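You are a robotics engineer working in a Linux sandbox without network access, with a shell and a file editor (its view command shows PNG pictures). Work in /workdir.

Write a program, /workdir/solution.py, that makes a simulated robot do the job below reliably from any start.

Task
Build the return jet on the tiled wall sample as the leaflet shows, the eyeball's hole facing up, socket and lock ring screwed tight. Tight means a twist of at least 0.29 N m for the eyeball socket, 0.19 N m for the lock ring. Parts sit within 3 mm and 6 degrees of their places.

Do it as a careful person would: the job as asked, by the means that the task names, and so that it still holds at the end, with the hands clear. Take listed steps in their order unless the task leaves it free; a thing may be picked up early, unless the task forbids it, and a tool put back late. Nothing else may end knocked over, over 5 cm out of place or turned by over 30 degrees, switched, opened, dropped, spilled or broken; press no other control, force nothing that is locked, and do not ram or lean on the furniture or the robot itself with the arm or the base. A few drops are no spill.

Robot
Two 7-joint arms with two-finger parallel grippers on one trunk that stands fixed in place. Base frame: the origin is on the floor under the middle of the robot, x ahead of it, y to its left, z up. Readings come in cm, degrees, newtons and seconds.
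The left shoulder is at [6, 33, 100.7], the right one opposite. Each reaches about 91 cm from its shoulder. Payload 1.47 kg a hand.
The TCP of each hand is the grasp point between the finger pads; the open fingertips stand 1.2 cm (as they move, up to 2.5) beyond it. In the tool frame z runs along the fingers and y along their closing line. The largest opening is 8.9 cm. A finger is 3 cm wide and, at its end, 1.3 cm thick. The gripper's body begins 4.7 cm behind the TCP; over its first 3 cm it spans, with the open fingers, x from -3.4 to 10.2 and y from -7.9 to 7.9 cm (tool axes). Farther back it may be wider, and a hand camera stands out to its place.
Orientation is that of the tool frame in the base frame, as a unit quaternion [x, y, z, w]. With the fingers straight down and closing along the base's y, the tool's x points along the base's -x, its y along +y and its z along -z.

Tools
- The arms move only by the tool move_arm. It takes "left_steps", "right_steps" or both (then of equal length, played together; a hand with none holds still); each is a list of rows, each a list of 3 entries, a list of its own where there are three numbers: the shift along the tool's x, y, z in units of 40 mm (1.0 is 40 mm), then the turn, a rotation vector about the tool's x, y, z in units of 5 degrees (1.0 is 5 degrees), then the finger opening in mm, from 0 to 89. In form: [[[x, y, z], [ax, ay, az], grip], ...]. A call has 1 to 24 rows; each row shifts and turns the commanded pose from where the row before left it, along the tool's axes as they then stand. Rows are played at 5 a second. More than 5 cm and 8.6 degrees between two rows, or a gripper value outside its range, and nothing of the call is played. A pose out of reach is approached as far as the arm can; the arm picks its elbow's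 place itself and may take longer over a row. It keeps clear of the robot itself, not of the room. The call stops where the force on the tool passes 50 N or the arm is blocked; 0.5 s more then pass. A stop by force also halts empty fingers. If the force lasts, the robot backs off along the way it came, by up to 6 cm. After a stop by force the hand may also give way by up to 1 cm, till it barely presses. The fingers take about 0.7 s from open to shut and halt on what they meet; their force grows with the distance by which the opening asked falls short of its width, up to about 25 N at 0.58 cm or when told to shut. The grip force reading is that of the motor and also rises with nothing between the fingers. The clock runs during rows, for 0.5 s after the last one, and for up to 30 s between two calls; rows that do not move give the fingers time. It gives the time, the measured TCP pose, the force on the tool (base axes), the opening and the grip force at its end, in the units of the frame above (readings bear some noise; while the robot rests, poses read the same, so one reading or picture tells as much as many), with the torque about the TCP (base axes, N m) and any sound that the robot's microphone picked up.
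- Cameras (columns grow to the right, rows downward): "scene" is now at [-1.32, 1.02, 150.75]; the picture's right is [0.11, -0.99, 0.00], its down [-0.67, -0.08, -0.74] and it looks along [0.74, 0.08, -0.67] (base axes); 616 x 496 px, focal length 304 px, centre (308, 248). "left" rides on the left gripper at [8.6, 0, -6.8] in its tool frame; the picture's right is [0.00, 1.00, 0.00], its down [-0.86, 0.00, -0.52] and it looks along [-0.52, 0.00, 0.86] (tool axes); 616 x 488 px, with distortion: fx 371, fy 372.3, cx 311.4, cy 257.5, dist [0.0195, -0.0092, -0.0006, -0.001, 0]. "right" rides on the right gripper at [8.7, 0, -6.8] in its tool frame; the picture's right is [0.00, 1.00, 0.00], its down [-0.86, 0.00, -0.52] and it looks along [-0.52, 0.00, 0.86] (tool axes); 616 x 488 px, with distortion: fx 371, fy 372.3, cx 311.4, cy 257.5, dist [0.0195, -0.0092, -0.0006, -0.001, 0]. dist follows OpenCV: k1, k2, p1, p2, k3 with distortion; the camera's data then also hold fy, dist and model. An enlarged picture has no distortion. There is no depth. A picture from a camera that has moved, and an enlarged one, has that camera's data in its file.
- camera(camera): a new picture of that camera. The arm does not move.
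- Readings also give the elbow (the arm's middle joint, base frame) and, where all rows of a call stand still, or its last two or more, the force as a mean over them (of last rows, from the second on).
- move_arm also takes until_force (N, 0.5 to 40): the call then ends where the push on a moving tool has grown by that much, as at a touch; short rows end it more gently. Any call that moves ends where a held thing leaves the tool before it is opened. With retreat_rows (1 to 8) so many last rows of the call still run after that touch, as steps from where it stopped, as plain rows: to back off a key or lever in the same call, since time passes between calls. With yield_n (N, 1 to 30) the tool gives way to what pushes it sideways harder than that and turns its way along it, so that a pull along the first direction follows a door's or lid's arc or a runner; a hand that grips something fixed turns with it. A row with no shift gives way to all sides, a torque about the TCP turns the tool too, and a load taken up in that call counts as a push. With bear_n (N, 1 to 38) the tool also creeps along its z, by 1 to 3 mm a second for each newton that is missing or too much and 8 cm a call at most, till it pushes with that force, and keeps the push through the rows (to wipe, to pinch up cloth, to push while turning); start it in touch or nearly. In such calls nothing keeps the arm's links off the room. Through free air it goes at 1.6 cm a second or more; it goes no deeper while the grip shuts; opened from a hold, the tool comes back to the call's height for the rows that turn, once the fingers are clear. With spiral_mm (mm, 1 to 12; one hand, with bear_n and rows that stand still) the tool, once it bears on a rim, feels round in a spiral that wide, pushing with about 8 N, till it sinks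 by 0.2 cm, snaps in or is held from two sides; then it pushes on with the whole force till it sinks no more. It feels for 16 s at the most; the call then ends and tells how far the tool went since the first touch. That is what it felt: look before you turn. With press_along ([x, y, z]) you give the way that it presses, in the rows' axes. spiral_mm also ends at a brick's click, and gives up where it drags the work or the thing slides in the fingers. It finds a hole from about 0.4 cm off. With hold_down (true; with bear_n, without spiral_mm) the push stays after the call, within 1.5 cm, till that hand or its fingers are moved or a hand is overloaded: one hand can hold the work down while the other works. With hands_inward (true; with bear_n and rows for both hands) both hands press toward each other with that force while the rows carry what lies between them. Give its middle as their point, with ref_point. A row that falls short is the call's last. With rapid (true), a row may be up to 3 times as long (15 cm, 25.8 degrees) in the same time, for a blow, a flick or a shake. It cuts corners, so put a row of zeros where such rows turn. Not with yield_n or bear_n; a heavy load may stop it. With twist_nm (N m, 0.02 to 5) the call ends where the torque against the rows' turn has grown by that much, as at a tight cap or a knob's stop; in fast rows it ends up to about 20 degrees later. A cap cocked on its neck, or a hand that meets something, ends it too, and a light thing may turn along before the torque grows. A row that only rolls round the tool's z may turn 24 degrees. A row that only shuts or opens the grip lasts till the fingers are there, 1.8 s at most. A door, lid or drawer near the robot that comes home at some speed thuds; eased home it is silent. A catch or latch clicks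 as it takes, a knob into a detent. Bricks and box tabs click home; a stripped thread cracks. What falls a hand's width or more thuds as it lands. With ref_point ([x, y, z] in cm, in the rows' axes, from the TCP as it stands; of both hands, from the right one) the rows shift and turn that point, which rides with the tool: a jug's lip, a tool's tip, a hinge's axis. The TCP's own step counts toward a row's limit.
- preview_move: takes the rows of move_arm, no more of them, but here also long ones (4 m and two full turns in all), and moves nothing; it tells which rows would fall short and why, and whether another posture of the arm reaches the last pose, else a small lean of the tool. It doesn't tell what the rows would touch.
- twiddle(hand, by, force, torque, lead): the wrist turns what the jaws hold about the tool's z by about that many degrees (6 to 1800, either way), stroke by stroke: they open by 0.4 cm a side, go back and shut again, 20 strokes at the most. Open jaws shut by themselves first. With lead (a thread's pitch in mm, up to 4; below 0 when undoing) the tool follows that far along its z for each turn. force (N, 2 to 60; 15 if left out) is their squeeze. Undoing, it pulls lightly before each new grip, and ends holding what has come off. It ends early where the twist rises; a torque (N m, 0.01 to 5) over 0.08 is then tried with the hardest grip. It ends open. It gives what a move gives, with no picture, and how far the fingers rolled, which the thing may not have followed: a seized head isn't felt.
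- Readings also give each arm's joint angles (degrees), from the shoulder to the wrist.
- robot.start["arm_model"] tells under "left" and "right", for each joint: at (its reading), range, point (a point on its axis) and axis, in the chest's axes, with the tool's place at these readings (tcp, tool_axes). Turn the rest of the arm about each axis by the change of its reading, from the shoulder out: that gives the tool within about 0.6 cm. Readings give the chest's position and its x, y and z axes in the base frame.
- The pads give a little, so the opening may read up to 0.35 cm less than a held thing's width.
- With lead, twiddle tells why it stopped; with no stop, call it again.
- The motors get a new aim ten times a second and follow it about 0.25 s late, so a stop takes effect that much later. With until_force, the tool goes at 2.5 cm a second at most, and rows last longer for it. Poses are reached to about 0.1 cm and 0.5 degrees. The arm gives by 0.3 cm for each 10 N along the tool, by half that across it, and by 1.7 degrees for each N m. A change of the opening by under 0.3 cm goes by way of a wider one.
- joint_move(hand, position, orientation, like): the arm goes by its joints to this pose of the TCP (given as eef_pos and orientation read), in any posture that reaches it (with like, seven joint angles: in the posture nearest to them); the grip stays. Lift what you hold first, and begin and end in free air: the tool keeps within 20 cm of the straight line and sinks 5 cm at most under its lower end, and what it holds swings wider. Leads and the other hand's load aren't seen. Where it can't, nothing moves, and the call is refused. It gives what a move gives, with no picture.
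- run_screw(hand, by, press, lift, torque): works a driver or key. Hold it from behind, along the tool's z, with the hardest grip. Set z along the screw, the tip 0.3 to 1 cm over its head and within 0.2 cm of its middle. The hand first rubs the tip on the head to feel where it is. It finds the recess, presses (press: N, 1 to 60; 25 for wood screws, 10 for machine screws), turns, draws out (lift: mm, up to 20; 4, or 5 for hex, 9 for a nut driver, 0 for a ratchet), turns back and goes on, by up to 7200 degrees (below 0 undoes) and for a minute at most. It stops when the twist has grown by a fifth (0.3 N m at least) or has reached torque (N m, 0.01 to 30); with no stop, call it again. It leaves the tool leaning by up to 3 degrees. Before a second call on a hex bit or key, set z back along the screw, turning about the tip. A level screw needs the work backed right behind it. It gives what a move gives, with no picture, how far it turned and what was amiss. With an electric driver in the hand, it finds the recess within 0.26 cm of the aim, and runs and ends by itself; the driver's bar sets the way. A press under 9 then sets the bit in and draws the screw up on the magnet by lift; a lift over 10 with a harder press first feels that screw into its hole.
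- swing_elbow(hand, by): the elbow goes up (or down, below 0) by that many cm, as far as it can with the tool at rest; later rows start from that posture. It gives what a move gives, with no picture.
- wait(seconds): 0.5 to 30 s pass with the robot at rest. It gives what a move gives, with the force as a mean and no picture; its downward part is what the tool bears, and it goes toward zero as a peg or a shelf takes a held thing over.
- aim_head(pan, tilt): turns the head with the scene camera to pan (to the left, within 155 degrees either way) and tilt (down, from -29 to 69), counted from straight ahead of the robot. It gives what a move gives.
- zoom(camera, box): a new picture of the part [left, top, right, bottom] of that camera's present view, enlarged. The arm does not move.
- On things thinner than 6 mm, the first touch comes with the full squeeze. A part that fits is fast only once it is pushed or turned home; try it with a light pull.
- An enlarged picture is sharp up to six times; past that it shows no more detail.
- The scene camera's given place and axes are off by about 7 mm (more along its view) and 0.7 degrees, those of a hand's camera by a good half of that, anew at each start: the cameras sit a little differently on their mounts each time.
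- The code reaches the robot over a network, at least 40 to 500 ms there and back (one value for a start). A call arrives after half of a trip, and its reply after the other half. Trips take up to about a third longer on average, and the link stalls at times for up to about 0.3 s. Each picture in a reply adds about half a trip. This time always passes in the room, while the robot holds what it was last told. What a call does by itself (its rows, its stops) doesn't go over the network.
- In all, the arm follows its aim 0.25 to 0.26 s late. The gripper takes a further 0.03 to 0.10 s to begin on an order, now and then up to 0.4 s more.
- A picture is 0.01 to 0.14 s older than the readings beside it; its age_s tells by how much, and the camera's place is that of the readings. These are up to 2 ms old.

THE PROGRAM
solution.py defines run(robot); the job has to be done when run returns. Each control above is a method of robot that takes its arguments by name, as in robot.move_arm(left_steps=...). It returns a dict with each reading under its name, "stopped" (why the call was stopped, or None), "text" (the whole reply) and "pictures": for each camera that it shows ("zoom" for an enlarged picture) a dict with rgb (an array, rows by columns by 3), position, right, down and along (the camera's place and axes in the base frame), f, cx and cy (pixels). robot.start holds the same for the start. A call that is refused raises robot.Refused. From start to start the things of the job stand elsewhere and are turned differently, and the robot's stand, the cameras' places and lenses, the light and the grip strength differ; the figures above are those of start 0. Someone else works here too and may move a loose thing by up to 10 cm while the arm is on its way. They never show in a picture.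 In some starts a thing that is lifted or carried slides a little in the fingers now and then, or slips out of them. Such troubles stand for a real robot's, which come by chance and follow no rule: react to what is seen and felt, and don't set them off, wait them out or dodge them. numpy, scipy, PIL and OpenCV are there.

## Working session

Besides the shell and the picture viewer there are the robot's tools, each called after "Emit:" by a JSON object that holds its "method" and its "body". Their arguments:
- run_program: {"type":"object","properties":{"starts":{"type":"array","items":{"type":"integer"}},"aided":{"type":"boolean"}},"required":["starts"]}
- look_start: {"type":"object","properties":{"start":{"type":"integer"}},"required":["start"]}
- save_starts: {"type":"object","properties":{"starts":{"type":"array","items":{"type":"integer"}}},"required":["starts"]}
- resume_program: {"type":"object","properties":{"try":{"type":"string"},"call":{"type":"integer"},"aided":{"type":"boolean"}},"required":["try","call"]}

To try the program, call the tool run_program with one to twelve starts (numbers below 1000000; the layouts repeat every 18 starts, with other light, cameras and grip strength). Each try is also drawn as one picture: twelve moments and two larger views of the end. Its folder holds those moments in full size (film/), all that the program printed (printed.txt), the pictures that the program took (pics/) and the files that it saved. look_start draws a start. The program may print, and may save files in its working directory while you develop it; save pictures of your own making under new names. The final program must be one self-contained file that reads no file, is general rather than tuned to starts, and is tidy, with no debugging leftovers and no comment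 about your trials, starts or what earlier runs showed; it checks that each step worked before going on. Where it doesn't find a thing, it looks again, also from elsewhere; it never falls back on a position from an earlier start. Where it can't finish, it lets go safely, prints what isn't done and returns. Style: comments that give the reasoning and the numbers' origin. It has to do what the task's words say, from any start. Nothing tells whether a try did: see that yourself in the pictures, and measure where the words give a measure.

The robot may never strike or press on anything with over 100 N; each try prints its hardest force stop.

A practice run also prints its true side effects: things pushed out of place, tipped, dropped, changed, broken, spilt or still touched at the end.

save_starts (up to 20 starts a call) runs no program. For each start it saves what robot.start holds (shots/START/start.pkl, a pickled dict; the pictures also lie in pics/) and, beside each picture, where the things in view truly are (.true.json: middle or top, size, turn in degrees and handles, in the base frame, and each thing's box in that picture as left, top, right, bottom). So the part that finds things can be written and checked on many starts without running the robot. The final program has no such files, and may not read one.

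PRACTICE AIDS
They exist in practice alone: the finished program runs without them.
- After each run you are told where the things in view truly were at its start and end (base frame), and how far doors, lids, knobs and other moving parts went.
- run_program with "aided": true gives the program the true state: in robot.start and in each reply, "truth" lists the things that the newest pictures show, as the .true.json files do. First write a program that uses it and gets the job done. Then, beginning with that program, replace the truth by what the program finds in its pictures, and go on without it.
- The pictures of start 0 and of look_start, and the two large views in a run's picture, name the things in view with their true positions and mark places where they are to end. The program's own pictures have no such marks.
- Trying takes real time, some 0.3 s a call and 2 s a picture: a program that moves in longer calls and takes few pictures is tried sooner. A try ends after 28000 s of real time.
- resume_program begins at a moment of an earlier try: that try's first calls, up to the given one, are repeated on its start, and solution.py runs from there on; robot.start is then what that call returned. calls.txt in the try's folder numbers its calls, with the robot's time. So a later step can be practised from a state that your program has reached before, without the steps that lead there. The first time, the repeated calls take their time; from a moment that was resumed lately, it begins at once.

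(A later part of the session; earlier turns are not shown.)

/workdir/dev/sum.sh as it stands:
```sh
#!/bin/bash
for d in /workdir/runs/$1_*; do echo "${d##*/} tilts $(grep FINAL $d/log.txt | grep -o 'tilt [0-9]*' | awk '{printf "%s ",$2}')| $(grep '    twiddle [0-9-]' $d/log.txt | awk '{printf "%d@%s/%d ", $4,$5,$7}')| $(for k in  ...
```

Emit:
{"method": "run_program", "body": {"starts": [72,73,74,75,76,77,78,79,80,81,82,83], "aided": true}}

```text
start 72: the program ran to its end; ended at 574 s after 218 calls; force stops 0; side effects: none; picture: runs/049_start72/film.png
truly, at the start (base frame, cm): rubber gasket middle [61.4, 23.7, 75.9], turned -72.0 degrees; face ring middle [82.7, 23.5, 74.5], turned -96.0 degrees; jet eyeball middle [66.1, -15.9, 75.4], turned -114.0 degrees; eyeball socket middle [62.7, -24.5, 76.2], turned -103.0 degrees; lock ring middle [74.3, -15.3, 75.1], turned -94.0 degrees; tiled wall sample middle [65.5, 0.0, 76.5], turned -90.0 degrees; gasket rest middle [61.4, 23.7, 74.8], turned -72.0 degrees
truly, at the end (base frame, cm): rubber gasket middle [65.5, -0.1, 78.5], turned -91.0 degrees; face ring middle [65.5, 0.1, 79.2], turned -118.0 degrees; jet eyeball middle [65.4, 0.0, 81.9], turned -114.0 degrees; eyeball socket middle [65.4, 0.0, 79.6], turned 52.0 degrees; lock ring middle [65.4, 0.0, 82.0], turned 166.0 degrees; gasket rest middle [61.4, 23.7, 74.8], turned -72.0 degrees
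The rubber gasket is in place.
The face ring is in place.
The eyeball socket is in place and holds 0.45 N m.
The jet eyeball is in place.
The lock ring is in place and holds 0.34 N m.
The eyeball's hole faces up, 0.5 degrees off.

start 73: the program ran to its end; ended at 543 s after 244 calls; force stops 0; side effects: none; picture: runs/049_start73/film.png
truly, at the start (base frame, cm): rubber gasket middle [62.1, 22.7, 75.9], turned -83.0 degrees; face ring middle [81.8, 17.8, 74.5], turned -95.0 degrees; jet eyeball middle [66.4, -16.9, 75.4], turned -62.0 degrees; eyeball socket middle [58.3, -20.9, 76.2], turned -89.0 degrees; lock ring middle [77.2, -24.7, 75.1], turned -90.0 degrees; gasket rest middle [62.1, 22.7, 74.8], turned -83.0 degrees; tiled wall sample middle [65.5, 0.0, 76.5], turned -90.0 degrees
truly, at the end (base frame, cm): rubber gasket middle [65.5, -0.1, 78.5], turned -101.0 degrees; face ring middle [65.4, 0.1, 79.2], turned -114.0 degrees; jet eyeball middle [65.5, 0.0, 81.9], turned -49.0 degrees; eyeball socket middle [65.5, 0.0, 79.6], turned 65.0 degrees; lock ring middle [65.5, 0.0, 82.0], turned -88.0 degrees; gasket rest middle [62.1, 22.7, 74.8], turned -83.0 degrees
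The rubber gasket is in place.
Looking again: the face ring is not where it was.
The face ring is in place.
The eyeball socket is in place and holds 0.45 N m.
The jet eyeball is in place.
The lock ring is in place and holds 0.34 N m.
The eyeball's hole faces up, 1.4 degrees off.

start 74: the program ran to its end; ended at 620 s after 229 calls; force stops 0; side effects: none; picture: runs/049_start74/film.png
truly, at the start (base frame, cm): rubber gasket middle [58.7, 25.7, 75.9], turned -96.0 degrees; face ring middle [73.8, 25.9, 74.5], turned -121.0 degrees; jet eyeball middle [70.1, -22.0, 75.4], turned -99.0 degrees; eyeball socket middle [61.9, -23.1, 76.2], turned -113.0 degrees; lock ring middle [81.6, -22.0, 75.1], turned -84.0 degrees; gasket rest middle [58.7, 25.7, 74.8], turned -96.0 degrees; tiled wall sample middle [65.5, 0.0, 76.5], turned -90.0 degrees
truly, at the end (base frame, cm): rubber gasket middle [65.6, 0.0, 78.5], turned -118.0 degrees; face ring middle [65.5, -0.1, 79.2], turned -148.0 degrees; jet eyeball middle [65.5, 0.0, 82.0], turned -84.0 degrees; eyeball socket middle [65.5, 0.0, 79.6], turned 41.0 degrees; lock ring middle [65.5, 0.0, 82.0], turned -84.0 degrees; gasket rest middle [58.7, 25.7, 74.8], turned -96.0 degrees
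The rubber gasket is in place.
The face ring is in place.
The eyeball socket is in place and holds 0.45 N m.
The jet eyeball is in place.
The lock ring is in place and holds 0.34 N m.
The eyeball's hole faces up, 0.7 degrees off.

start 75: the program ran to its end; ended at 557 s after 227 calls; force stops 0; side effects: none; picture: runs/049_start75/film.png
truly, at the start (base frame, cm): rubber gasket middle [63.0, 27.0, 75.9], turned -94.0 degrees; face ring middle [80.1, 22.4, 74.5], turned -71.0 degrees; jet eyeball middle [69.1, -16.7, 75.4], turned -60.0 degrees; eyeball socket middle [56.5, -20.4, 76.2], turned -113.0 degrees; lock ring middle [68.4, -27.9, 75.1], turned -69.0 degrees; gasket rest middle [63.0, 27.0, 74.8], turned -94.0 degrees; tiled wall sample middle [65.5, 0.0, 76.5], turned -90.0 degrees
truly, at the end (base frame, cm): rubber gasket middle [65.6, -0.1, 78.5], turned -117.0 degrees; face ring middle [65.5, 0.0, 79.2], turned -91.0 degrees; jet eyeball middle [65.5, 0.0, 81.9], turned -52.0 degrees; eyeball socket middle [65.5, 0.0, 79.6], turned 38.0 degrees; lock ring middle [65.5, 0.0, 82.0], turned -126.0 degrees; gasket rest middle [63.0, 27.1, 74.8], turned -94.0 degrees
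The rubber gasket is in place.
The face ring is in place.
The eyeball socket is in place and holds 0.45 N m.
The jet eyeball is in place.
The lock ring is in place and holds 0.34 N m.
The eyeball's hole faces up, 0.1 degrees off.

start 76: the program ran to its end; ended at 613 s after 258 calls; force stops 0; side effects: none; picture: runs/049_start76/film.png
truly, at the start (base frame, cm): rubber gasket middle [62.6, 25.8, 75.9], turned -92.0 degrees; face ring middle [75.6, 23.6, 74.5], turned -96.0 degrees; jet eyeball middle [72.7, -18.3, 75.4], turned -77.0 degrees; eyeball socket middle [60.4, -18.3, 76.2], turned -127.0 degrees; lock ring middle [89.8, -14.6, 75.1], turned -92.0 degrees; gasket rest middle [62.6, 25.8, 74.8], turned -92.0 degrees; tiled wall sample middle [65.5, 0.0, 76.5], turned -90.0 degrees
truly, at the end (base frame, cm): rubber gasket middle [65.4, 0.0, 78.5], turned -114.0 degrees; face ring middle [65.5, 0.0, 79.2], turned -117.0 degrees; jet eyeball middle [65.5, 0.0, 81.9], turned -66.0 degrees; eyeball socket middle [65.5, 0.0, 79.6], turned 21.0 degrees; lock ring middle [65.5, 0.0, 82.0], turned -106.0 degrees; gasket rest middle [62.6, 25.9, 74.8], turned -92.0 degrees
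The rubber gasket is in place.
The face ring is in place.
The eyeball socket is in place and holds 0.45 N m.
The jet eyeball is in place.
The lock ring is in place and holds 0.34 N m.
The eyeball's hole faces up, 2.5 degrees off.

start 77: the program ran to its end; ended at 640 s after 251 calls; force stops 0; side effects: none; picture: runs/049_start77/film.png
truly, at the start (base frame, cm): rubber gasket middle [59.5, 25.6, 75.9], turned -87.0 degrees; face ring middle [77.1, 24.9, 74.5], turned -67.0 degrees; jet eyeball middle [67.1, -20.2, 75.4], turned -124.0 degrees; eyeball socket middle [57.8, -18.0, 76.2], turned -120.0 degrees; lock ring middle [79.0, -25.3, 75.1], turned -100.0 degrees; gasket rest middle [59.5, 25.6, 74.8], turned -87.0 degrees; tiled wall sample middle [65.5, 0.0, 76.5], turned -90.0 degrees
truly, at the end (base frame, cm): rubber gasket middle [65.6, 0.1, 78.5], turned -109.0 degrees; face ring middle [65.4, -0.1, 79.2], turned -93.0 degrees; jet eyeball middle [65.5, 0.0, 81.9], turned -108.0 degrees; eyeball socket middle [65.5, 0.0, 79.6], turned 27.0 degrees; lock ring middle [65.5, 0.0, 82.0], turned -101.0 degrees; gasket rest middle [59.5, 25.6, 74.8], turned -87.0 degrees
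The rubber gasket is in place.
Looking again: the face ring is not where it was.
The face ring is in place.
The eyeball socket is in place and holds 0.45 N m.
The jet eyeball is in place.
The lock ring is in place and holds 0.34 N m.
The eyeball's hole faces up, 0.2 degrees off.

start 78: the program ran to its end; ended at 536 s after 236 calls; force stops 0; side effects: none; picture: runs/049_start78/film.png
truly, at the start (base frame, cm): rubber gasket middle [58.1, 18.7, 75.9], turned -88.0 degrees; face ring middle [81.9, 19.8, 74.5], turned -106.0 degrees; jet eyeball middle [69.7, -15.0, 75.4], turned -103.0 degrees; eyeball socket middle [59.8, -18.7, 76.2], turned -81.0 degrees; lock ring middle [69.8, -28.0, 75.1], turned -56.0 degrees; gasket rest middle [58.1, 18.7, 74.8], turned -88.0 degrees; tiled wall sample middle [65.5, 0.0, 76.5], turned -90.0 degrees
truly, at the end (base frame, cm): rubber gasket middle [65.5, 0.1, 78.5], turned -100.0 degrees; face ring middle [65.4, 0.1, 79.2], turned -126.0 degrees; jet eyeball middle [65.5, 0.0, 81.9], turned -95.0 degrees; eyeball socket middle [65.5, 0.0, 79.6], turned 63.0 degrees; lock ring middle [65.5, 0.0, 82.0], turned -62.0 degrees; gasket rest middle [58.1, 18.7, 74.8], turned -88.0 degrees
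The rubber gasket is in place.
The face ring is in place.
The eyeball socket is in place and holds 0.45 N m.
The jet eyeball is in place.
The lock ring is in place and holds 0.34 N m.
The eyeball's hole faces up, 0.2 degrees off.

start 79: the program ran to its end; ended at 640 s after 246 calls; force stops 0; side effects: none; picture: runs/049_start79/film.png
truly, at the start (base frame, cm): rubber gasket middle [58.6, 20.0, 75.9], turned -114.0 degrees; face ring middle [71.1, 24.8, 74.5], turned -86.0 degrees; jet eyeball middle [73.0, -15.7, 75.4], turned -84.0 degrees; eyeball socket middle [57.8, -22.1, 76.2], turned -103.0 degrees; lock ring middle [74.2, -24.5, 75.1], turned -125.0 degrees; gasket rest middle [58.6, 20.0, 74.8], turned -114.0 degrees; tiled wall sample middle [65.5, 0.0, 76.5], turned -90.0 degrees
truly, at the end (base frame, cm): rubber gasket middle [65.5, -0.2, 78.5], turned -128.0 degrees; face ring middle [65.5, 0.0, 79.2], turned -110.0 degrees; jet eyeball middle [65.5, 0.0, 81.9], turned -67.0 degrees; eyeball socket middle [65.5, 0.0, 79.6], turned 48.0 degrees; lock ring middle [65.5, 0.0, 82.0], turned 18.0 degrees; gasket rest middle [58.6, 20.0, 74.8], turned -114.0 degrees
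The rubber gasket is in place.
Looking again: the face ring is not where it was.
The face ring is in place.
Looking again: a move stopped in row 1 (right hand): the force on the tool changed by as much as was asked.
The eyeball socket is in place and holds 0.45 N m.
The jet eyeball is in place.
The lock ring is in place and holds 0.34 N m.
The eyeball's hole faces up, 0.9 degrees off.

start 80: the program ran to its end; ended at 545 s after 223 calls; force stops 0; side effects: none; picture: runs/049_start80/film.png
truly, at the start (base frame, cm): rubber gasket middle [56.4, 22.3, 75.9], turned -87.0 degrees; face ring middle [74.6, 25.2, 74.5], turned -96.0 degrees; jet eyeball middle [65.8, -17.7, 75.4], turned -109.0 degrees; eyeball socket middle [56.7, -17.8, 76.2], turned -90.0 degrees; lock ring middle [69.9, -28.2, 75.1], turned -114.0 degrees; gasket rest middle [56.4, 22.3, 74.8], turned -87.0 degrees; tiled wall sample middle [65.5, 0.0, 76.5], turned -90.0 degrees
truly, at the end (base frame, cm): rubber gasket middle [65.5, 0.0, 78.5], turned -101.0 degrees; face ring middle [65.5, 0.0, 79.2], turned -119.0 degrees; jet eyeball middle [65.5, 0.0, 81.9], turned -98.0 degrees; eyeball socket middle [65.5, 0.0, 79.6], turned 56.0 degrees; lock ring middle [65.5, 0.0, 82.0], turned -129.0 degrees; gasket rest middle [56.4, 22.3, 74.8], turned -87.0 degrees
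The rubber gasket is in place.
The face ring is in place.
The eyeball socket is in place and holds 0.45 N m.
The jet eyeball is in place.
The lock ring is in place and holds 0.34 N m.
The eyeball's hole faces up, 1.2 degrees off.

start 81: the program ran to its end; ended at 623 s after 252 calls; force stops 0; side effects: none; picture: runs/049_start81/film.png
truly, at the start (base frame, cm): rubber gasket middle [57.0, 19.3, 75.9], turned -102.0 degrees; face ring middle [73.6, 23.8, 74.5], turned -128.0 degrees; jet eyeball middle [70.9, -23.5, 75.4], turned -63.0 degrees; eyeball socket middle [62.0, -21.5, 76.2], turned -117.0 degrees; lock ring middle [80.5, -17.1, 75.1], turned -78.0 degrees; scaled impeller middle [57.0, 82.0, 77.5], turned -90.0 degrees; scrap tray middle [70.5, 78.0, 75.7], turned -90.0 degrees; tiled wall sample middle [65.5, 0.0, 76.5], turned -90.0 degrees
truly, at the end (base frame, cm): rubber gasket middle [65.5, -0.1, 78.5], turned -116.0 degrees; face ring middle [65.6, 0.0, 79.2], turned -150.0 degrees; jet eyeball middle [65.5, 0.0, 81.9], turned -55.0 degrees; eyeball socket middle [65.5, 0.0, 79.6], turned 36.0 degrees; lock ring middle [65.5, 0.0, 82.0], turned -83.0 degrees; gasket rest middle [57.0, 19.3, 74.8], turned -102.0 degrees
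The rubber gasket is in place.
Looking again: the face ring is not seen in the hand.
Looking again: a move stopped in row 1 (left hand): the held thing left the tool.
The face ring is in place.
The eyeball socket is in place and holds 0.45 N m.
The jet eyeball is in place.
The lock ring is in place and holds 0.34 N m.
The eyeball's hole faces up, 0.6 degrees off.

start 82: the program ran to its end; ended at 578 s after 273 calls; force stops 0; side effects: none; picture: runs/049_start82/film.png
truly, at the start (base frame, cm): rubber gasket middle [63.6, 21.1, 75.9], turned -53.0 degrees; face ring middle [76.9, 20.2, 74.5], turned -95.0 degrees; jet eyeball middle [69.4, -24.2, 75.4], turned -102.0 degrees; eyeball socket middle [57.2, -20.9, 76.2], turned -122.0 degrees; lock ring middle [77.4, -22.7, 75.1], turned -76.0 degrees; gasket rest middle [63.6, 21.1, 74.8], turned -53.0 degrees; tiled wall sample middle [65.5, 0.0, 76.5], turned -90.0 degrees
truly, at the end (base frame, cm): rubber gasket middle [65.5, -0.1, 78.5], turned -70.0 degrees; face ring middle [65.5, -0.2, 79.2], turned -115.0 degrees; jet eyeball middle [65.5, -0.1, 82.0], turned -85.0 degrees; eyeball socket middle [65.5, -0.1, 79.6], turned 39.0 degrees; lock ring middle [65.5, -0.1, 82.0], turned -80.0 degrees; gasket rest middle [63.6, 21.0, 74.8], turned -53.0 degrees
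The rubber gasket is in place.
The face ring is in place.
Looking again: a move stopped in row 9 (right hand): the held thing left the tool.
The face ring is in place.
The eyeball socket is in place and holds 0.45 N m.
The jet eyeball is in place.
The lock ring is in place and holds 0.34 N m.
The eyeball's hole faces up, 1.6 degrees off.

start 83: the program ran to its end; ended at 572 s after 242 calls; force stops 0; side effects: none; picture: runs/049_start83/film.png
truly, at the start (base frame, cm): rubber gasket middle [58.1, 23.8, 75.9], turned -61.0 degrees; face ring middle [81.8, 20.2, 74.5], turned -78.0 degrees; jet eyeball middle [69.9, -19.7, 75.4], turned -87.0 degrees; eyeball socket middle [57.7, -23.5, 76.2], turned -63.0 degrees; lock ring middle [76.9, -23.1, 75.1], turned -94.0 degrees; gasket rest middle [58.1, 23.8, 74.8], turned -61.0 degrees; tiled wall sample middle [65.5, 0.0, 76.5], turned -90.0 degrees
truly, at the end (base frame, cm): rubber gasket middle [65.6, -0.1, 78.5], turned -85.0 degrees; face ring middle [65.5, 0.0, 79.2], turned -97.0 degrees; jet eyeball middle [65.5, 0.0, 81.9], turned -69.0 degrees; eyeball socket middle [65.5, 0.0, 79.6], turned 88.0 degrees; lock ring middle [65.5, 0.0, 82.0], turned -100.0 degrees; gasket rest middle [58.1, 23.8, 74.8], turned -61.0 degrees
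The rubber gasket is in place.
The face ring is in place.
The eyeball socket is in place and holds 0.45 N m.
The jet eyeball is in place.
The lock ring is in place and holds 0.34 N m.
The eyeball's hole faces up, 0.6 degrees off.
```

```bash
cd /workdir/dev; ./sum.sh 049; cd ../runs; grep -h "straighten" 049_*/log.txt | cut -c1-100; grep -B12 -A22 "TROUBLE a move" 049_start79/log.txt | grep -v -E "low " | sed 's/(\[.*//' | cut -c1-170| sed 's/  */ /g'
```

```text
049_start72 tilts 0 0 0 0 0 | 914@0.1/774 200@0.1/0 50@0.45/1 50@0.45/1 742@0.1/541 201@0.1/1 50@0.34/2 50@0.34/1 | 0 0 1 1 
049_start73 tilts 0 0 0 1 0 | 993@0.1/774 219@0.1/0 50@0.45/2 50@0.45/1 829@0.1/541 288@0.1/0 50@0.34/1 50@0.34/2 | 1 0 1 0 
049_start74 tilts 0 0 0 1 0 | 966@0.1/774 200@0.1/0 50@0.45/1 50@0.45/1 808@0.1/542 266@0.1/0 50@0.34/2 50@0.34/1 | 1 0 1 0 
049_start75 tilts 0 0 0 0 0 | 986@0.1/774 212@0.1/2 50@0.45/1 50@0.45/1 836@0.1/541 295@0.1/0 50@0.34/2 50@0.34/1 | 0 0 1 1 
049_start76 tilts 0 0 0 2 0 | 933@0.1/774 200@0.1/0 50@0.45/1 50@0.45/1 711@0.1/542 200@0.1/2 50@0.34/2 50@0.34/1 | 1 0 1 0 
049_start77 tilts 0 0 0 0 0 | 867@0.1/773 200@0.1/0 50@0.45/1 50@0.45/1 774@0.1/541 233@0.1/0 50@0.34/2 50@0.34/0 | 1 0 1 0 
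049_start78 tilts 0 0 0 0 0 | 978@0.1/766 212@0.1/0 50@0.45/2 50@0.45/16 50@0.45/1 869@0.1/541 328@0.1/0 50@0.34/1 50@0.34/1 | 0 0 1 1 
049_start79 tilts 0 0 0 1 0 | 963@0.1/709 325@0.1/63 262@0.1/0 50@0.45/1 50@0.45/13 50@0.45/0 753@0.1/541 212@0.1/0 50@0.34/2 50@0.34/1 | 0 0 1 0 
049_start80 tilts 0 0 0 1 0 | 923@0.1/774 200@0.1/0 50@0.45/1 50@0.45/0 786@0.1/541 245@0.1/0 50@0.34/1 50@0.34/1 | 0 0 1 0 
049_start81 tilts 0 0 0 1 0 | 944@0.1/774 200@0.1/0 50@0.45/1 50@0.45/1 814@0.1/542 272@0.1/0 50@0.34/2 50@0.34/1 | 1 0 1 0 
049_start82 tilts 0 0 0 2 0 | 873@0.1/775 200@0.1/0 50@0.45/1 50@0.45/1 694@0.1/541 200@0.1/1 50@0.34/1 50@0.34/1 | 1 0 1 0 
049_start83 tilts 0 0 0 0 0 | 958@0.1/774 200@0.1/0 50@0.45/1 50@0.45/1 808@0.1/541 267@0.1/0 50@0.34/1 50@0.34/2 | 1 0 1 1 
 200  450.5 straighten  right [ 58.  40. -39. 134. -24. -42.  37.]
 122 216.2 fit eyeball socket n1 0.93 mid [ 57.88 -22.11 76.22] foot z 74.03 tilt 0.3 TRUE [57.8, -22.1, 76.2] z[74.0, 78.4] tilt 0
 122 216.2 fit eyeball socket n1 0.47 mid [ 58.2 -22.05 76.04] foot z 78.23 tilt 177.6 TRUE [57.8, -22.1, 76.2] z[74.0, 78.4] tilt 0
 122 216.2 pick eyeball socket right 
 122 216.2 grip [ 57.86 -22.12 78.67] roll -0 lean 0.0 room 4.61
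 125 223.4 reached [-0.05 -0.01 0.01]
 128 228.4 fit eyeball socket n1 0.90 mid [ 58. -22.06 82.23] foot z 80.04 tilt 0.1 TRUE [58.0, -22.0, 82.2] z[80.0, 84.4] tilt 0
 128 228.4 held [0.05 0.07 4.67] skew 0.4 gap 5.67
 128 228.4 insert eyeball socket right 
 133 239.9 fit eyeball socket n1 0.92 mid [65.69 0.03 83.41] foot z 81.22 tilt 0.1 TRUE [65.7, 0.0, 83.3] z[81.1, 85.6] tilt 0
 133 239.9 held [0.01 0.01 4.62] skew 0.4 gap 5.67
 133 239.9 fit wall fitting n1 0.75 mid [65.52 -0.02 78.66] foot z 78.31 tilt 0.0 
 134 242.7 stop move_arm stopped in row 1 (right hand): the force on the tool changed by as much as was asked; the commanded pose now l
 134 242.7 !! TROUBLE a move stopped in row 1 (right hand): the force on the tool changed by as much as was asked 
 134 242.7 recover eyeball socket right 
 134 242.7 find_fitting right [ 11. 56. 33. 61. -28. 71. -138.]
 138 250.2 fit wall fitting n1 0.49 mid [65.52 -0.03 78.66] foot z 78.31 tilt 0.0 
 138 250.2 insert eyeball socket right 
 141 257.2 fit eyeball socket n1 0.88 mid [65.5 0. 83.31] foot z 81.12 tilt 0.4 TRUE [65.5, 0.0, 83.2] z[81.0, 85.5] tilt 0
 141 257.2 held [ 0.07 -0.04 4.69] skew 0.5 gap 5.67
 141 257.2 fit wall fitting n1 0.80 mid [65.52 -0.02 78.66] foot z 78.31 tilt 0.0 
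 146 263.0 fit eyeball socket n1 0.93 mid [65.66 -0.05 81.11] foot z 78.92 tilt 0.2 TRUE [65.7, 0.0, 81.1] z[78.9, 83.3] tilt 0
 146 263.0 held [-0.01 -0.03 4.65] skew 0.7 gap 5.67
 147 265.8 stop move_arm stopped in row 7 (right hand): the force on the tool changed by as much as was asked; the commanded pose now l
 149 275.3 start_thread [ 0.03 0.03 -0.4 ] [-1.6, 0.0, 5.3]
 149 275.3 letgo [ 0.02 0.04 -0.4 ]
 150 277.0 approach eyeball socket right [ 41. 54. -21. 62. 17. 67. 142.]
 150 277.0 grip [65.51 -0.01 82.77] roll 150 lean 0.3 room 1.21
 152 279.1 fit eyeball socket n1 0.87 mid [65.55 -0.04 80.13] foot z 77.94 tilt 0.3 TRUE [65.5, 0.0, 80.1] z[77.9, 82.3] tilt 0
 152 279.1 fit wall fitting n1 0.96 mid [65.56 -0.03 78.66] foot z 78.31 tilt 0.0 
 152 279.1 screw eyeball socket right 
 157 292.5 reached [-0.04 0.06 0.01]
 160 354.6 twiddle 963.8476184269698 0.1 rolled 709.0 [65.51, -0.01, 82.25]
 160 354.6 approach eyeball socket right [ 36. 52. -12. 64. 11. 64. 103.]
 160 354.6 grip [65.56 -0.03 82.07] roll 108 lean 0.0 room 0.53
```

```bash
cd /workdir/dev; ls -la; cat mk.sh; wc -l p*.py
```

```text
total 384
drwxr-xr-x 3 agent agent  4096 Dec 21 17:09 .
drwxr-xr-x 9 agent agent  4096 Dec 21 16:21 ..
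-rw-r--r-- 1 agent agent  1477 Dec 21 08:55 MM.pkl
-rw-r--r-- 1 agent agent  4159 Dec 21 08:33 ba.py
drwxr-xr-x 3 agent agent  4096 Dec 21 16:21 bak
-rw-r--r-- 1 agent agent   620 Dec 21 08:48 dat.py
-rw-r--r-- 1 agent agent  4555 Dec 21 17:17 dbg.py
-rw-r--r-- 1 agent agent   278 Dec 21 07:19 ds7.pkl
-rw-r--r-- 1 agent agent  1458 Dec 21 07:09 e1.py
-rw-r--r-- 1 agent agent  2284 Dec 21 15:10 e10.py
-rw-r--r-- 1 agent agent  2965 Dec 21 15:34 e11.py
-rw-r--r-- 1 agent agent  1360 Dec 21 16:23 e12.py
-rw-r--r-- 1 agent agent  2883 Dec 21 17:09 e13.py
-rw-r--r-- 1 agent agent  2048 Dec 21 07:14 e2.py
-rw-r--r-- 1 agent agent  2281 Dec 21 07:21 e3.py
-rw-r--r-- 1 agent agent   413 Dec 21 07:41 e4.py
-rw-r--r-- 1 agent agent  2075 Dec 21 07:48 e5.py
-rw-r--r-- 1 agent agent   766 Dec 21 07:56 e6.py
-rw-r--r-- 1 agent agent   863 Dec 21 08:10 e7.py
-rw-r--r-- 1 agent agent  1525 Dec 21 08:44 e8.py
-rw-r--r-- 1 agent agent  7033 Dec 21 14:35 e9.py
-rw-r--r-- 1 agent agent   385 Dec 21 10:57 ed.py
-rw-r--r-- 1 agent agent   336 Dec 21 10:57 fake.py
-rw-r--r-- 1 agent agent   639 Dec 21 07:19 g1.py
-rw-r--r-- 1 agent agent   627 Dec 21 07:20 g2.py
-rw-r--r-- 1 agent agent   456 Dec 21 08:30 g3.py
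-rw-r--r-- 1 agent agent   967 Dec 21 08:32 g4.py
-rw-r--r-- 1 agent agent   692 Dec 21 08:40 g5.py
-rw-r--r-- 1 agent agent  1782 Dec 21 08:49 g6.py
-rw-r--r-- 1 agent agent  1398 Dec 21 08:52 g7.py
-rw-r--r-- 1 agent agent  1339 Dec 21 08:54 g8.py
-rw-r--r-- 1 agent agent  1377 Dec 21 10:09 g9.py
-rw-r--r-- 1 agent agent  4230 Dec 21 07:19 geo.py
-rwxr-xr-x 1 agent agent   451 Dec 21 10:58 lg.sh
-rw-r--r-- 1 agent agent  3781 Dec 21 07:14 lib0.py
-rw-r--r-- 1 agent agent  4122 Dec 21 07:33 lib1.py
-rw-r--r-- 1 agent agent   293 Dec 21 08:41 m7.pkl
-rw-r--r-- 1 agent agent   293 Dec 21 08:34 m7b.pkl
-rwxr-xr-x 1 agent agent   169 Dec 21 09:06 mk.sh
-rw-r--r-- 1 agent agent  1276 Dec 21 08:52 off.py
-rw-r--r-- 1 agent agent  8700 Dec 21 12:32 p1_head.py
-rw-r--r-- 1 agent agent 11735 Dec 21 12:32 p2_see.py
-rw-r--r-- 1 agent agent  4405 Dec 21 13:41 p3_find.py
-rw-r--r-- 1 agent agent  8031 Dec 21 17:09 p4_arm.py
-rw-r--r-- 1 agent agent 41805 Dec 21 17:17 p5_job.py
-rw-r--r-- 1 agent agent   417 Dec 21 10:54 pic.py
-rwxr-xr-x 1 agent agent   351 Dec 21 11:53 sh.sh
-rwxr-xr-x 1 agent agent   332 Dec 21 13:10 sum.sh
-rw-r--r-- 1 agent agent   605 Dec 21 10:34 t1.py
-rw-r--r-- 1 agent agent   997 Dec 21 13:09 t10.py
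-rw-r--r-- 1 agent agent   526 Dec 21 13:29 t11.py
-rw-r--r-- 1 agent agent  1640 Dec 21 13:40 t12.py
-rw-r--r-- 1 agent agent   411 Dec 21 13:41 t13.py
-rw-r--r-- 1 agent agent  1299 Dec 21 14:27 t14.py
-rw-r--r-- 1 agent agent  1117 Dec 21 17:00 t15.py
-rw-r--r-- 1 agent agent  1245 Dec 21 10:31 t2.py
-rw-r--r-- 1 agent agent   772 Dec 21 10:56 t3.py
-rw-r--r-- 1 agent agent  1178 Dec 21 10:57 t4.py
-rw-r--r-- 1 agent agent  1322 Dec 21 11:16 t5.py
-rw-r--r-- 1 agent agent  2226 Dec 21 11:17 t6.py
-rw-r--r-- 1 agent agent    24 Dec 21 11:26 t7.py
-rw-r--r-- 1 agent agent   916 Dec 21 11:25 t8.py
-rw-r--r-- 1 agent agent   638 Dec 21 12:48 t9.py
-rw-r--r-- 1 agent agent  1074 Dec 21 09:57 x1.py
-rw-r--r-- 1 agent agent   734 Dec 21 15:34 x10.py
-rw-r--r-- 1 agent agent    64 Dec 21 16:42 x11.py
-rw-r--r-- 1 agent agent  1771 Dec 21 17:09 x12.py
-rw-r--r-- 1 agent agent   649 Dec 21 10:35 x2.py
-rw-r--r-- 1 agent agent  1521 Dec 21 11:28 x3.py
-rw-r--r-- 1 agent agent   901 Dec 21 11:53 x4.py
-rw-r--r-- 1 agent agent   443 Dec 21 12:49 x5.py
-rw-r--r-- 1 agent agent   874 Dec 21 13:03 x6.py
-rw-r--r-- 1 agent agent   325 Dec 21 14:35 x7.py
-rw-r--r-- 1 agent agent   605 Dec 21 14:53 x8.py
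-rw-r--r-- 1 agent agent  2041 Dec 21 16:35 x9.py
#!/bin/bash
cd /workdir/dev; cat p1_head.py p2_see.py p3_find.py p4_arm.py p5_job.py "$@" > ../solution.py; python3 -m py_compile ../solution.py && wc -l ../solution.py
  199 p1_head.py
  222 p2_see.py
   81 p3_find.py
  162 p4_arm.py
  789 p5_job.py
    8 pic.py
 1461 total
```

```bash
cd /workdir/dev; cat p1_head.py p2_see.py
```

```text
"""Build the return jet: gasket, face ring, socket, eyeball, lock ring, in the leaflet's order.

Every part is a body of revolution, so each is found by fitting its turned outline to the
edges in an enlarged picture.  Lengths are in cm, angles in degrees, all in the base frame.
"""
from collections import namedtuple
from contextlib import suppress
from itertools import dropwhile, product, repeat

import cv2
import numpy as np
from scipy.optimize import least_squares
from scipy.spatial.transform import Rotation

UP = np.array([0.0, 0.0, 1.0])


class Trouble(Exception):
    """A step did not work and is worth another try; the text says what was seen or felt."""


class Short(Trouble):
    """The arm fell short of a pose."""


class Lost(Exception):
    """The job cannot be finished."""


# ---------------------------------------------------------------- geometry

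def unit(v):
    v = np.asarray(v, float)
    return v / np.maximum(np.linalg.norm(v, axis=-1, keepdims=True), 1e-12)


def rot(vector):
    return Rotation.from_rotvec(np.asarray(vector, float), degrees=True).as_matrix()


def rotvec(matrix):
    return Rotation.from_matrix(matrix).as_rotvec(degrees=True)


def angle(a, b):
    return float(np.degrees(np.arccos(np.clip(unit(a) @ unit(b), -1, 1))))


def swing(a, b):
    """Rotation vector of the shortest turn that takes direction a to b."""
    normal = np.cross(a, b)
    if np.linalg.norm(normal) < 1e-9:
        normal = np.cross(a, [0.6, 0.8, 0.0])
    return unit(normal) * angle(a, b)


def heading(degrees):
    return np.array([np.cos(np.radians(degrees)), np.sin(np.radians(degrees)), 0.0])


def bearing(v):
    return float(np.degrees(np.arctan2(v[1], v[0])))


def wrap(degrees):
    return (degrees + 180) % 360 - 180


def apart(a, b):
    """Horizontal distance."""
    return float(np.hypot(a[0] - b[0], a[1] - b[1]))


# Where a part is: the middle of its underside, and the direction of its top.
Pose = namedtuple("Pose", "foot axis")


class Shape:
    """A body of revolution, given by its section as (radius, height) corners, anticlockwise.

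    A corner with a third entry of 0 is rounded, fluted or threaded: a clean line only from the side.
    """

    CELL = 0.02

    def __init__(self, name, colour, section):
        self.name, self.colour = name, colour
        self.section = np.array([corner[:2] for corner in section], float)
        self.sharp = np.array([len(corner) == 2 for corner in section])
        self.radius, self.height = self.section.max(axis=0)
        self.low = self.section[:, 1].min()
        cells = np.round((self.section - [0, self.low]) / self.CELL).astype(np.int32) + 4
        solid = np.zeros(cells.max(axis=0)[::-1] + 5, np.uint8)
        cv2.fillPoly(solid, [cells], 1)
        # Shrunk a little, so that a point on the surface does not hide itself.
        self.solid = cv2.erode(solid, np.ones((3, 3), np.uint8)).astype(bool)

    def middle(self, pose):
        return pose.foot + pose.axis * self.height / 2

    def posed(self, middle, axis):
        return Pose(np.asarray(middle, float) - axis * self.height / 2, axis)

    def depth(self, axis):
        """How far the lowest point lies under the foot."""
        side = np.hypot(axis[0], axis[1])
        return float(np.max(self.section[:, 0] * side - self.section[:, 1] * axis[2]))

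    def lowest(self, pose):
        return pose.foot[2] - self.depth(pose.axis)

    def highest(self, pose):
        return pose.foot[2] + self.depth(-pose.axis)

    def resting(self, xy, axis, level):
        """The pose with its middle over xy and its lowest point at that level."""
        return self.posed([xy[0], xy[1], level + self.depth(axis) + axis[2] * self.height / 2], axis)

    def hides(self, pose, points, eye):
        """Which of the points this body hides from the eye."""
        rays = unit(eye - points)
        nearest = np.einsum("ij,ij->i", self.middle(pose) - points, rays)
        span = np.hypot(self.radius, self.height)
        steps = np.maximum(nearest - span, 0.1)[:, None] + np.arange(0, 2 * span, 0.12)
        q = (points - pose.foot)[:, None] + rays[:, None] * steps[..., None]
        z = q @ pose.axis
        r = np.sqrt(np.maximum((q * q).sum(axis=-1) - z * z, 0))
        rows = np.clip((z - self.low) / self.CELL + 4.5, 0, self.solid.shape[0] - 1).astype(int)
        columns = np.clip(r / self.CELL + 4.5, 0, self.solid.shape[1] - 1).astype(int)
        return self.solid[rows, columns].any(axis=1)

    def outline(self, pose, eye, spacing):
        """Points and tangents of the circles and silhouettes that face the eye."""
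        frame = rot(swing(UP, pose.axis))
        ex, ey, ez = (eye - pose.foot) @ frame
        points, tangents = [], []
        for r, z in self.section[self.sharp | (abs(ez - self.height / 2) < 0.6 * np.hypot(ex, ey))]:
            phi = np.linspace(0, 2 * np.pi, int(2 * np.pi * r / spacing), endpoint=False)
            points.append(np.c_[r * np.cos(phi), r * np.sin(phi), z + 0 * phi])
            tangents.append(np.c_[-np.sin(phi), np.cos(phi), 0 * phi])
        for a, b in zip(self.section, np.roll(self.section, -1, axis=0)):
            dr, dz = unit(b - a)
            if dz < 0.2:
                continue
            # An outer cone is seen edge-on where its normal stands square to the line of sight.
            cosine = (dz * a[0] + dr * (ez - a[1])) / (dz * max(np.hypot(ex, ey), 1e-6))
            if abs(cosine) < 1:
                count = max(1, round(np.linalg.norm(b - a) / spacing))
                r, z = (a + np.outer((np.arange(count) + 0.5) / count, b - a)).T
                for phi in np.arctan2(ey, ex) + np.arccos(cosine) * np.array([-1, 1]):
                    points.append(np.c_[r * np.cos(phi), r * np.sin(phi), z])
                    tangents.append(np.tile([dr * np.cos(phi), dr * np.sin(phi), dz], (count, 1)))
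        return np.vstack(points) @ frame.T + pose.foot, np.vstack(tangents) @ frame.T

    def skin(self, pose):
        """Points spread over the surface, for checking its colour."""
        ends = np.roll(self.section, -1, axis=0)
        wide = np.linalg.norm(ends - self.section, axis=1) > 0.3
        r, z = ((self.section + ends) / 2)[wide].T[:, :, None]
        phi = np.radians(np.arange(0, 360, 20))
        local = np.stack([r * np.cos(phi), r * np.sin(phi), z + 0 * phi], axis=-1).reshape(-1, 3)
        return local @ rot(swing(UP, pose.axis)).T + pose.foot


class Ball(Shape):
    """The eyeball: a sphere with a bore, flattened alike at both ends."""

    def __init__(self, name, colour, radius, height, bore):
        limit = np.arcsin(height / 2 / radius)
        arc = [(radius * np.cos(a), height / 2 + radius * np.sin(a), 0) for a in np.linspace(-limit, limit, 9)]
        super().__init__(name, colour, [(bore, 0), arc[0][:2], *arc[1:-1], arc[-1][:2], (bore, height)])

    def outline(self, pose, eye, spacing):
        points, tangents = super().outline(pose, eye, spacing)
        middle = self.middle(pose)
        flats = abs((points - middle) @ pose.axis) > self.height / 2 - 1e-6
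        # A sphere's silhouette is a circle, slightly nearer to the eye than its middle.
        share = self.radius / np.linalg.norm(eye - middle)
        frame = rot(swing(UP, eye - middle))
        phi = np.linspace(0, 2 * np.pi, int(2 * np.pi * self.radius / spacing), endpoint=False)
        side = np.sqrt(1 - share ** 2)
        rim = self.radius * np.c_[side * np.cos(phi), side * np.sin(phi), share + 0 * phi] @ frame.T
        along = np.c_[-np.sin(phi), np.cos(phi), 0 * phi] @ frame.T
        there = abs(rim @ pose.axis) < self.height / 2
        return np.vstack([points[flats], middle + rim[there]]), np.vstack([tangents[flats], along[there]])


# Sections measured in close-ups from several sides.  The fitting's foot is the floor of its recess.
FITTING = Shape("wall fitting", "white", [
    (2.42, -0.5, 0), (4.8, -0.5, 0), (4.8, 0.7), (4.57, 0.7), (4.29, 0.38), (4.29, 0, 0), (2.54, 0), (2.42, -0.13)])
GASKET = Shape("rubber gasket", "black", [(2.58, 0), (4.18, 0), (4.18, 0.32), (2.58, 0.32)])
FACE_RING = Shape("face ring", "navy", [(2.49, 0), (4.19, 0), (4.19, 0.71), (3.8, 1.02), (2.68, 1.02), (2.49, 0.81)])
SOCKET = Shape("eyeball socket", "white", [
    (1.21, 0), (2.13, 0, 0), (2.31, 0.28), (2.28, 2.43, 0), (2.85, 2.43, 0), (2.85, 3.5, 0), (2.33, 3.5, 0),
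    (2.38, 4.24), (2.28, 4.38), (2.01, 4.38), (2.01, 4.11), (1.21, 2.99)])
EYEBALL = Ball("jet eyeball", "grey", radius=1.9, height=2.9, bore=0.89)
LOCK_RING = Shape("lock ring", "navy", [
    (2.43, 0), (2.83, 0), (2.85, 1.4), (2.6, 2.2), (1.71, 2.2), (1.71, 1.9, 0), (2.43, 1.5, 0)])
PARTS = (GASKET, FACE_RING, SOCKET, EYEBALL, LOCK_RING)


# ---------------------------------------------------------------- pictures and outline fitting

def tip_depth(gap):
    """How far the fingertips stand beyond the TCP: each swings on a 5.5 cm link (checked by touch)."""
    return np.sqrt(5.5 ** 2 - (gap / 2 - 0.9) ** 2) - 2.98


class View:
    """One picture with its camera.  mount corrects the camera's stated place: a shift and a turn
    in its own axes.  hand is (TCP, tool axes, opening) where fingers reach into the picture."""

    def __init__(self, picture, mount=np.zeros(6), hand=None):
        self.rgb = np.asarray(picture["rgb"])
        self.size = np.array(self.rgb.shape[1::-1])
        self.f = picture["f"]
        self.centre = np.array([picture["cx"], picture["cy"]]) - 0.5
        self.stated = (np.asarray(picture["position"], float),
                       np.array([picture[k] for k in ("right", "down", "along")], float).T)
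        self.hand = hand
        self.smooth = cv2.GaussianBlur(self.rgb.astype(np.float32), (0, 0), 1.0)
        self.remount(mount)

    def remount(self, mount):
        place, axes = self.stated
        self.eye, self.axes = place + axes @ mount[:3], axes @ rot(mount[3:])

    def project(self, points):
        q = (points - self.eye) @ self.axes
        return self.centre + self.f * q[..., :2] / np.maximum(q[..., 2:], 1e-3)

    def ray(self, pixel):
        return unit(self.axes @ np.append((np.asarray(pixel) - self.centre) / self.f, 1))

    def at_level(self, pixel, z):
        ray = self.ray(pixel)
        return self.eye + ray * (z - self.eye[2]) / ray[2]

    def scale(self, point):
        """Pixels to the cm at that point."""
        return self.f / max((point - self.eye) @ self.axes[:, 2], 1.0)

    def sample(self, pixels):
        pixels = pixels.astype(np.float32)
        return cv2.remap(self.smooth, pixels[..., 0], pixels[..., 1], cv2.INTER_LINEAR,
                         borderMode=cv2.BORDER_REPLICATE)

    def sees(self, points, solids=()):
        """Which points are in the frame, behind neither a finger nor one of the (shape, pose) solids."""
        pixels = self.project(points)
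        seen = ((pixels > 3) & (pixels < self.size - 4)).all(axis=1)
        if self.hand is not None:
            tcp, tool, gap = self.hand
            start, way = (points - tcp) @ tool, (self.eye - points) @ tool + 1e-9
            for side in (-1, 1):
                for length, thickness in ((0.0, 1.4), (3.0, 3.5)):
                    a = (np.array([-1.6, side * (gap / 2 - 0.05), -6]) - start) / way
                    b = (np.array([1.6, side * (gap / 2 + thickness), tip_depth(gap) + 0.1 - length]) - start) / way
                    seen &= np.minimum(a, b).max(axis=1) > np.minimum(np.maximum(a, b).min(axis=1), 1)
        for shape, pose in solids:
            if seen.any():
                seen[seen] = ~shape.hides(pose, points[seen], self.eye)
        return seen

    def outline(self, shape, pose, others=(), spacing=0.22):
        """The visible outline: points in space, their pixels, and unit normals in the picture."""
        points, tangents = shape.outline(pose, self.eye, spacing)
        seen = self.sees(points, [(shape, pose), *others])
        points, tangents = points[seen], tangents[seen]
        pixels = self.project(points)
        along = unit(self.project(points + 0.01 * tangents) - pixels)
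        return points, pixels, along[:, ::-1] * [1, -1]

    def skin(self, shape, pose, others=()):
        """Pixels spread over the visible surface."""
        points = shape.skin(pose)
        return self.project(points[self.sees(points, [(shape, pose), *others])])

    def edges(self, pixels, normals, reach):
        """For each pixel, the offset to the best edge across it within reach, and that edge's
        contrast in grey levels per pixel, less any contrast that runs the other way."""
        offsets = np.arange(-np.ceil(reach) - 1, np.ceil(reach) + 1.1, 0.5)
        line = pixels[:, None] + normals[:, None] * offsets[:, None]
        aside = normals[:, None, ::-1] * [1, -1]
        before, after = self.sample(line - aside), self.sample(line + aside)
        colours = (before + after) / 2
        slope = np.linalg.norm(colours[:, 2:] - colours[:, :-2], axis=-1)
        a, b, c, offsets = slope[:, :-2], slope[:, 1:-1], slope[:, 2:], offsets[2:-2]
        contrast = np.where((b >= a) & (b >= c), b - np.linalg.norm(after - before, axis=-1)[:, 2:-2] / 2, 0)
        best = np.arange(len(pixels)), (np.sqrt(contrast.clip(0)) * np.exp(-(offsets / reach) ** 2)).argmax(axis=1)
        between = 0.25 * (a - c)[best] / np.minimum((a - 2 * b + c)[best], -1e-6)
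        return offsets[best[1]] + between.clip(-0.25, 0.25), contrast[best]

    def edge_maps(self, shrink):
        """Edge strength across each of 12 directions in the shrunk picture, saturating at 1."""
        small = cv2.resize(self.smooth, None, fx=shrink, fy=shrink, interpolation=cv2.INTER_AREA)
        gx, gy = (cv2.Sobel(small, cv2.CV_32F, *d, scale=1 / 8) for d in ((1, 0), (0, 1)))
        across = [np.linalg.norm(gx * np.cos(a) + gy * np.sin(a), axis=-1) for a in np.arange(12) * np.pi / 12]
        clean = [np.maximum(across[k] - 2 * across[(k + 6) % 12], 0) for k in range(12)]
        return [cv2.GaussianBlur((m / (m + 5)).astype(np.float32), (0, 0), 0.8) for m in clean]


# match is the share of the visible outline that lies on an edge in the picture.  merit also counts
# its length: a pose that explains more edges is better, such as the face ring with its chamfers up.
Fit = namedtuple("Fit", "pose match merit", defaults=(0.0, 0.0))
FAINT = 1.5     # grey levels per pixel; weaker edges are not told from the cameras' grain


def refine(view, shape, pose, others=(), level=None):
    """Pull the outline onto the nearest edges.  With level, the part stays upright at that height."""
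    free = [0, 1] if level is not None else [0, 1, 2, 3, 4]
    scale = view.scale(shape.middle(pose))
    for reach in (0.16, 0.12, 0.08, 0.06, 0.04, 0.04):
        reach = max(reach * scale, 2.0)
        points, pixels, normals = view.outline(shape, pose, others)
        if len(points) < 25:
            return Fit(pose)
        offsets, contrast = view.edges(pixels, normals, reach)
        middle, frame = shape.middle(pose), rot(swing(UP, pose.axis))
        motions = [*np.eye(3), *(np.cross(frame[:, k], points - middle) * np.pi / 180 for k in (0, 1))]
        slopes = np.stack([((view.project(points + 0.01 * motions[k]) - pixels) * normals).sum(axis=1) * 100
                           for k in free], axis=1)
        step = np.zeros(5)
        for _ in range(5):
            weight = np.clip(contrast / (4 * FAINT), 0, 1) / (1 + (3 * (slopes @ step[free] - offsets) / reach) ** 2)
            damping = np.diag(np.array([1, 1, 1, 0.01, 0.01])[free])
            step[free] = np.linalg.solve((slopes.T * weight) @ slopes + damping, (slopes.T * weight) @ offsets)
        pose = shape.posed(middle + step[:3], rot(frame[:, :2] @ step[3:]) @ pose.axis)
    on_edge = (contrast > FAINT) & (abs(slopes @ step[free] - offsets) < max(0.03 * scale, 1.0))
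    return Fit(pose, float(on_edge.mean()), float(np.sum(on_edge - 0.4)))


def leanings(axis, *tilts):
    """The axis leant by each of the tilts, all round, some 25 degrees apart and six ways at least."""
    frame = rot(swing(UP, axis))
    return [frame @ rot(heading(way) * tilt) @ UP for tilt in tilts
            for way in np.linspace(0, 360, max(6, round(15 * np.sin(np.radians(tilt)))), endpoint=False)]


def fits(view, shape, guesses, slack, others=(), upright=False, coloured=None):
    """Slide each guessed pose up to slack cm over the picture, then refine the best few.
    coloured marks the pixels that have the part's colour, which tells it from clutter."""
    scale = view.scale(shape.middle(guesses[0]))
    shrink = min(1.0, 13 / scale)
    border = int(slack * scale * shrink) + 2
    maps = [np.pad(m, border) for m in view.edge_maps(shrink)]
    if coloured is not None:
        coloured = np.pad(cv2.resize(np.float32(coloured), None, fx=shrink, fy=shrink), border)

    def slide(guess, reach):
        margin = int(reach * scale * shrink) + 1

        def sum_round(pixels, images):
            corners = np.round((pixels + 0.5) * shrink - 0.5).astype(int) + border - margin
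            return sum(image[v:v + 2 * margin + 1, u:u + 2 * margin + 1] for (u, v), image in zip(corners, images))

        _, pixels, normals = view.outline(shape, guess, others, spacing=0.35)
        if len(pixels) < 15:
            return 0.0, guess
        bins = np.round(np.arctan2(normals[:, 1], normals[:, 0]) * 12 / np.pi).astype(int) % 12
        total = sum_round(pixels, [maps[k] for k in bins]) / (len(pixels) + 20)
        if coloured is not None:
            skin = view.skin(shape, guess, others)
            total *= 0.1 + sum_round(skin, repeat(coloured)) / (len(skin) + 2)
        v, u = np.unravel_index(total.argmax(), total.shape)
        middle = shape.middle(guess)
        pixel = view.project(middle) + (np.array([u, v]) - margin) / shrink
        if upright or reach > 1.5:
            middle = view.at_level(pixel, middle[2])
        else:
            middle = view.eye + view.ray(pixel) * np.linalg.norm(middle - view.eye)
        return total.max(), shape.posed(middle, guess.axis)

    def climb(pose):
        """Guesses from all round are up to 17 degrees off, too far for refining: close in first."""
        for tilt in (12, 8, 4):
            middle = shape.middle(pose)
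            near = [shape.posed(middle, axis) for axis in (pose.axis, *leanings(pose.axis, tilt))]
            near += [Pose(pose.foot + (middle - view.eye) * tilt * k / 300, pose.axis) for k in (-1, 1)]
            pose = max((slide(guess, min(slack, 0.6)) for guess in near), key=lambda entry: entry[0])[1]
        return pose

    ranked = [pose for _, pose in sorted((slide(guess, slack) for guess in guesses), key=lambda entry: -entry[0])]
    best = map(climb, ranked[:6]) if len(ranked) > 30 else ranked[:3]
    return [refine(view, shape, pose, others, pose.foot[2] if upright else None) for pose in best]


def fit(*arguments, **options):
    return max(fits(*arguments, **options), key=lambda found: found.match)


def sighting(view, pose):
    """The fitting's clear edges in a view: (view, points on the fitting, their pixels, normals)."""
    points, pixels, normals = view.outline(FITTING, pose)
    offsets, contrast = view.edges(pixels, normals, 2.0)
    good = contrast > 2 * FAINT
    local = (points - pose.foot) @ rot(swing(UP, pose.axis))
    return view, local[good], (pixels + normals * offsets[:, None])[good], normals[good]


def calibrate(sightings, foot, felt):
    """Camera mount and the fitting's foot that agree with all sightings of it.

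    The hand is turned and leant between them, which tells a shift of the camera from a shift of
    the fitting.  felt says that the foot's height is known by touch.  Returns the mount, the foot
    and the median distance of outline from edge.
    """
    def misses(x):
        out = []
        for view, local, edges, normals in sightings:
            view.remount(x[:6])
            out.append(((view.project(local + x[6:]) - edges) * normals).sum(axis=1) / view.scale(foot))
        return np.concatenate(out)

    def errors(x):
        # The arm's own error of about 0.03 cm is common to the some 300 edges of a view, so each
        # counts as if good to 0.3; the mounts are said to be off by about 0.4 cm and degrees.
        return np.r_[misses(x) / 0.3, x[:6] / 0.4, (x[8] - foot[2]) / (0.01 if felt else 10)]

    x = least_squares(errors, np.r_[np.zeros(6), foot]).x
    return x[:6], x[6:], float(np.median(abs(misses(x))))
```

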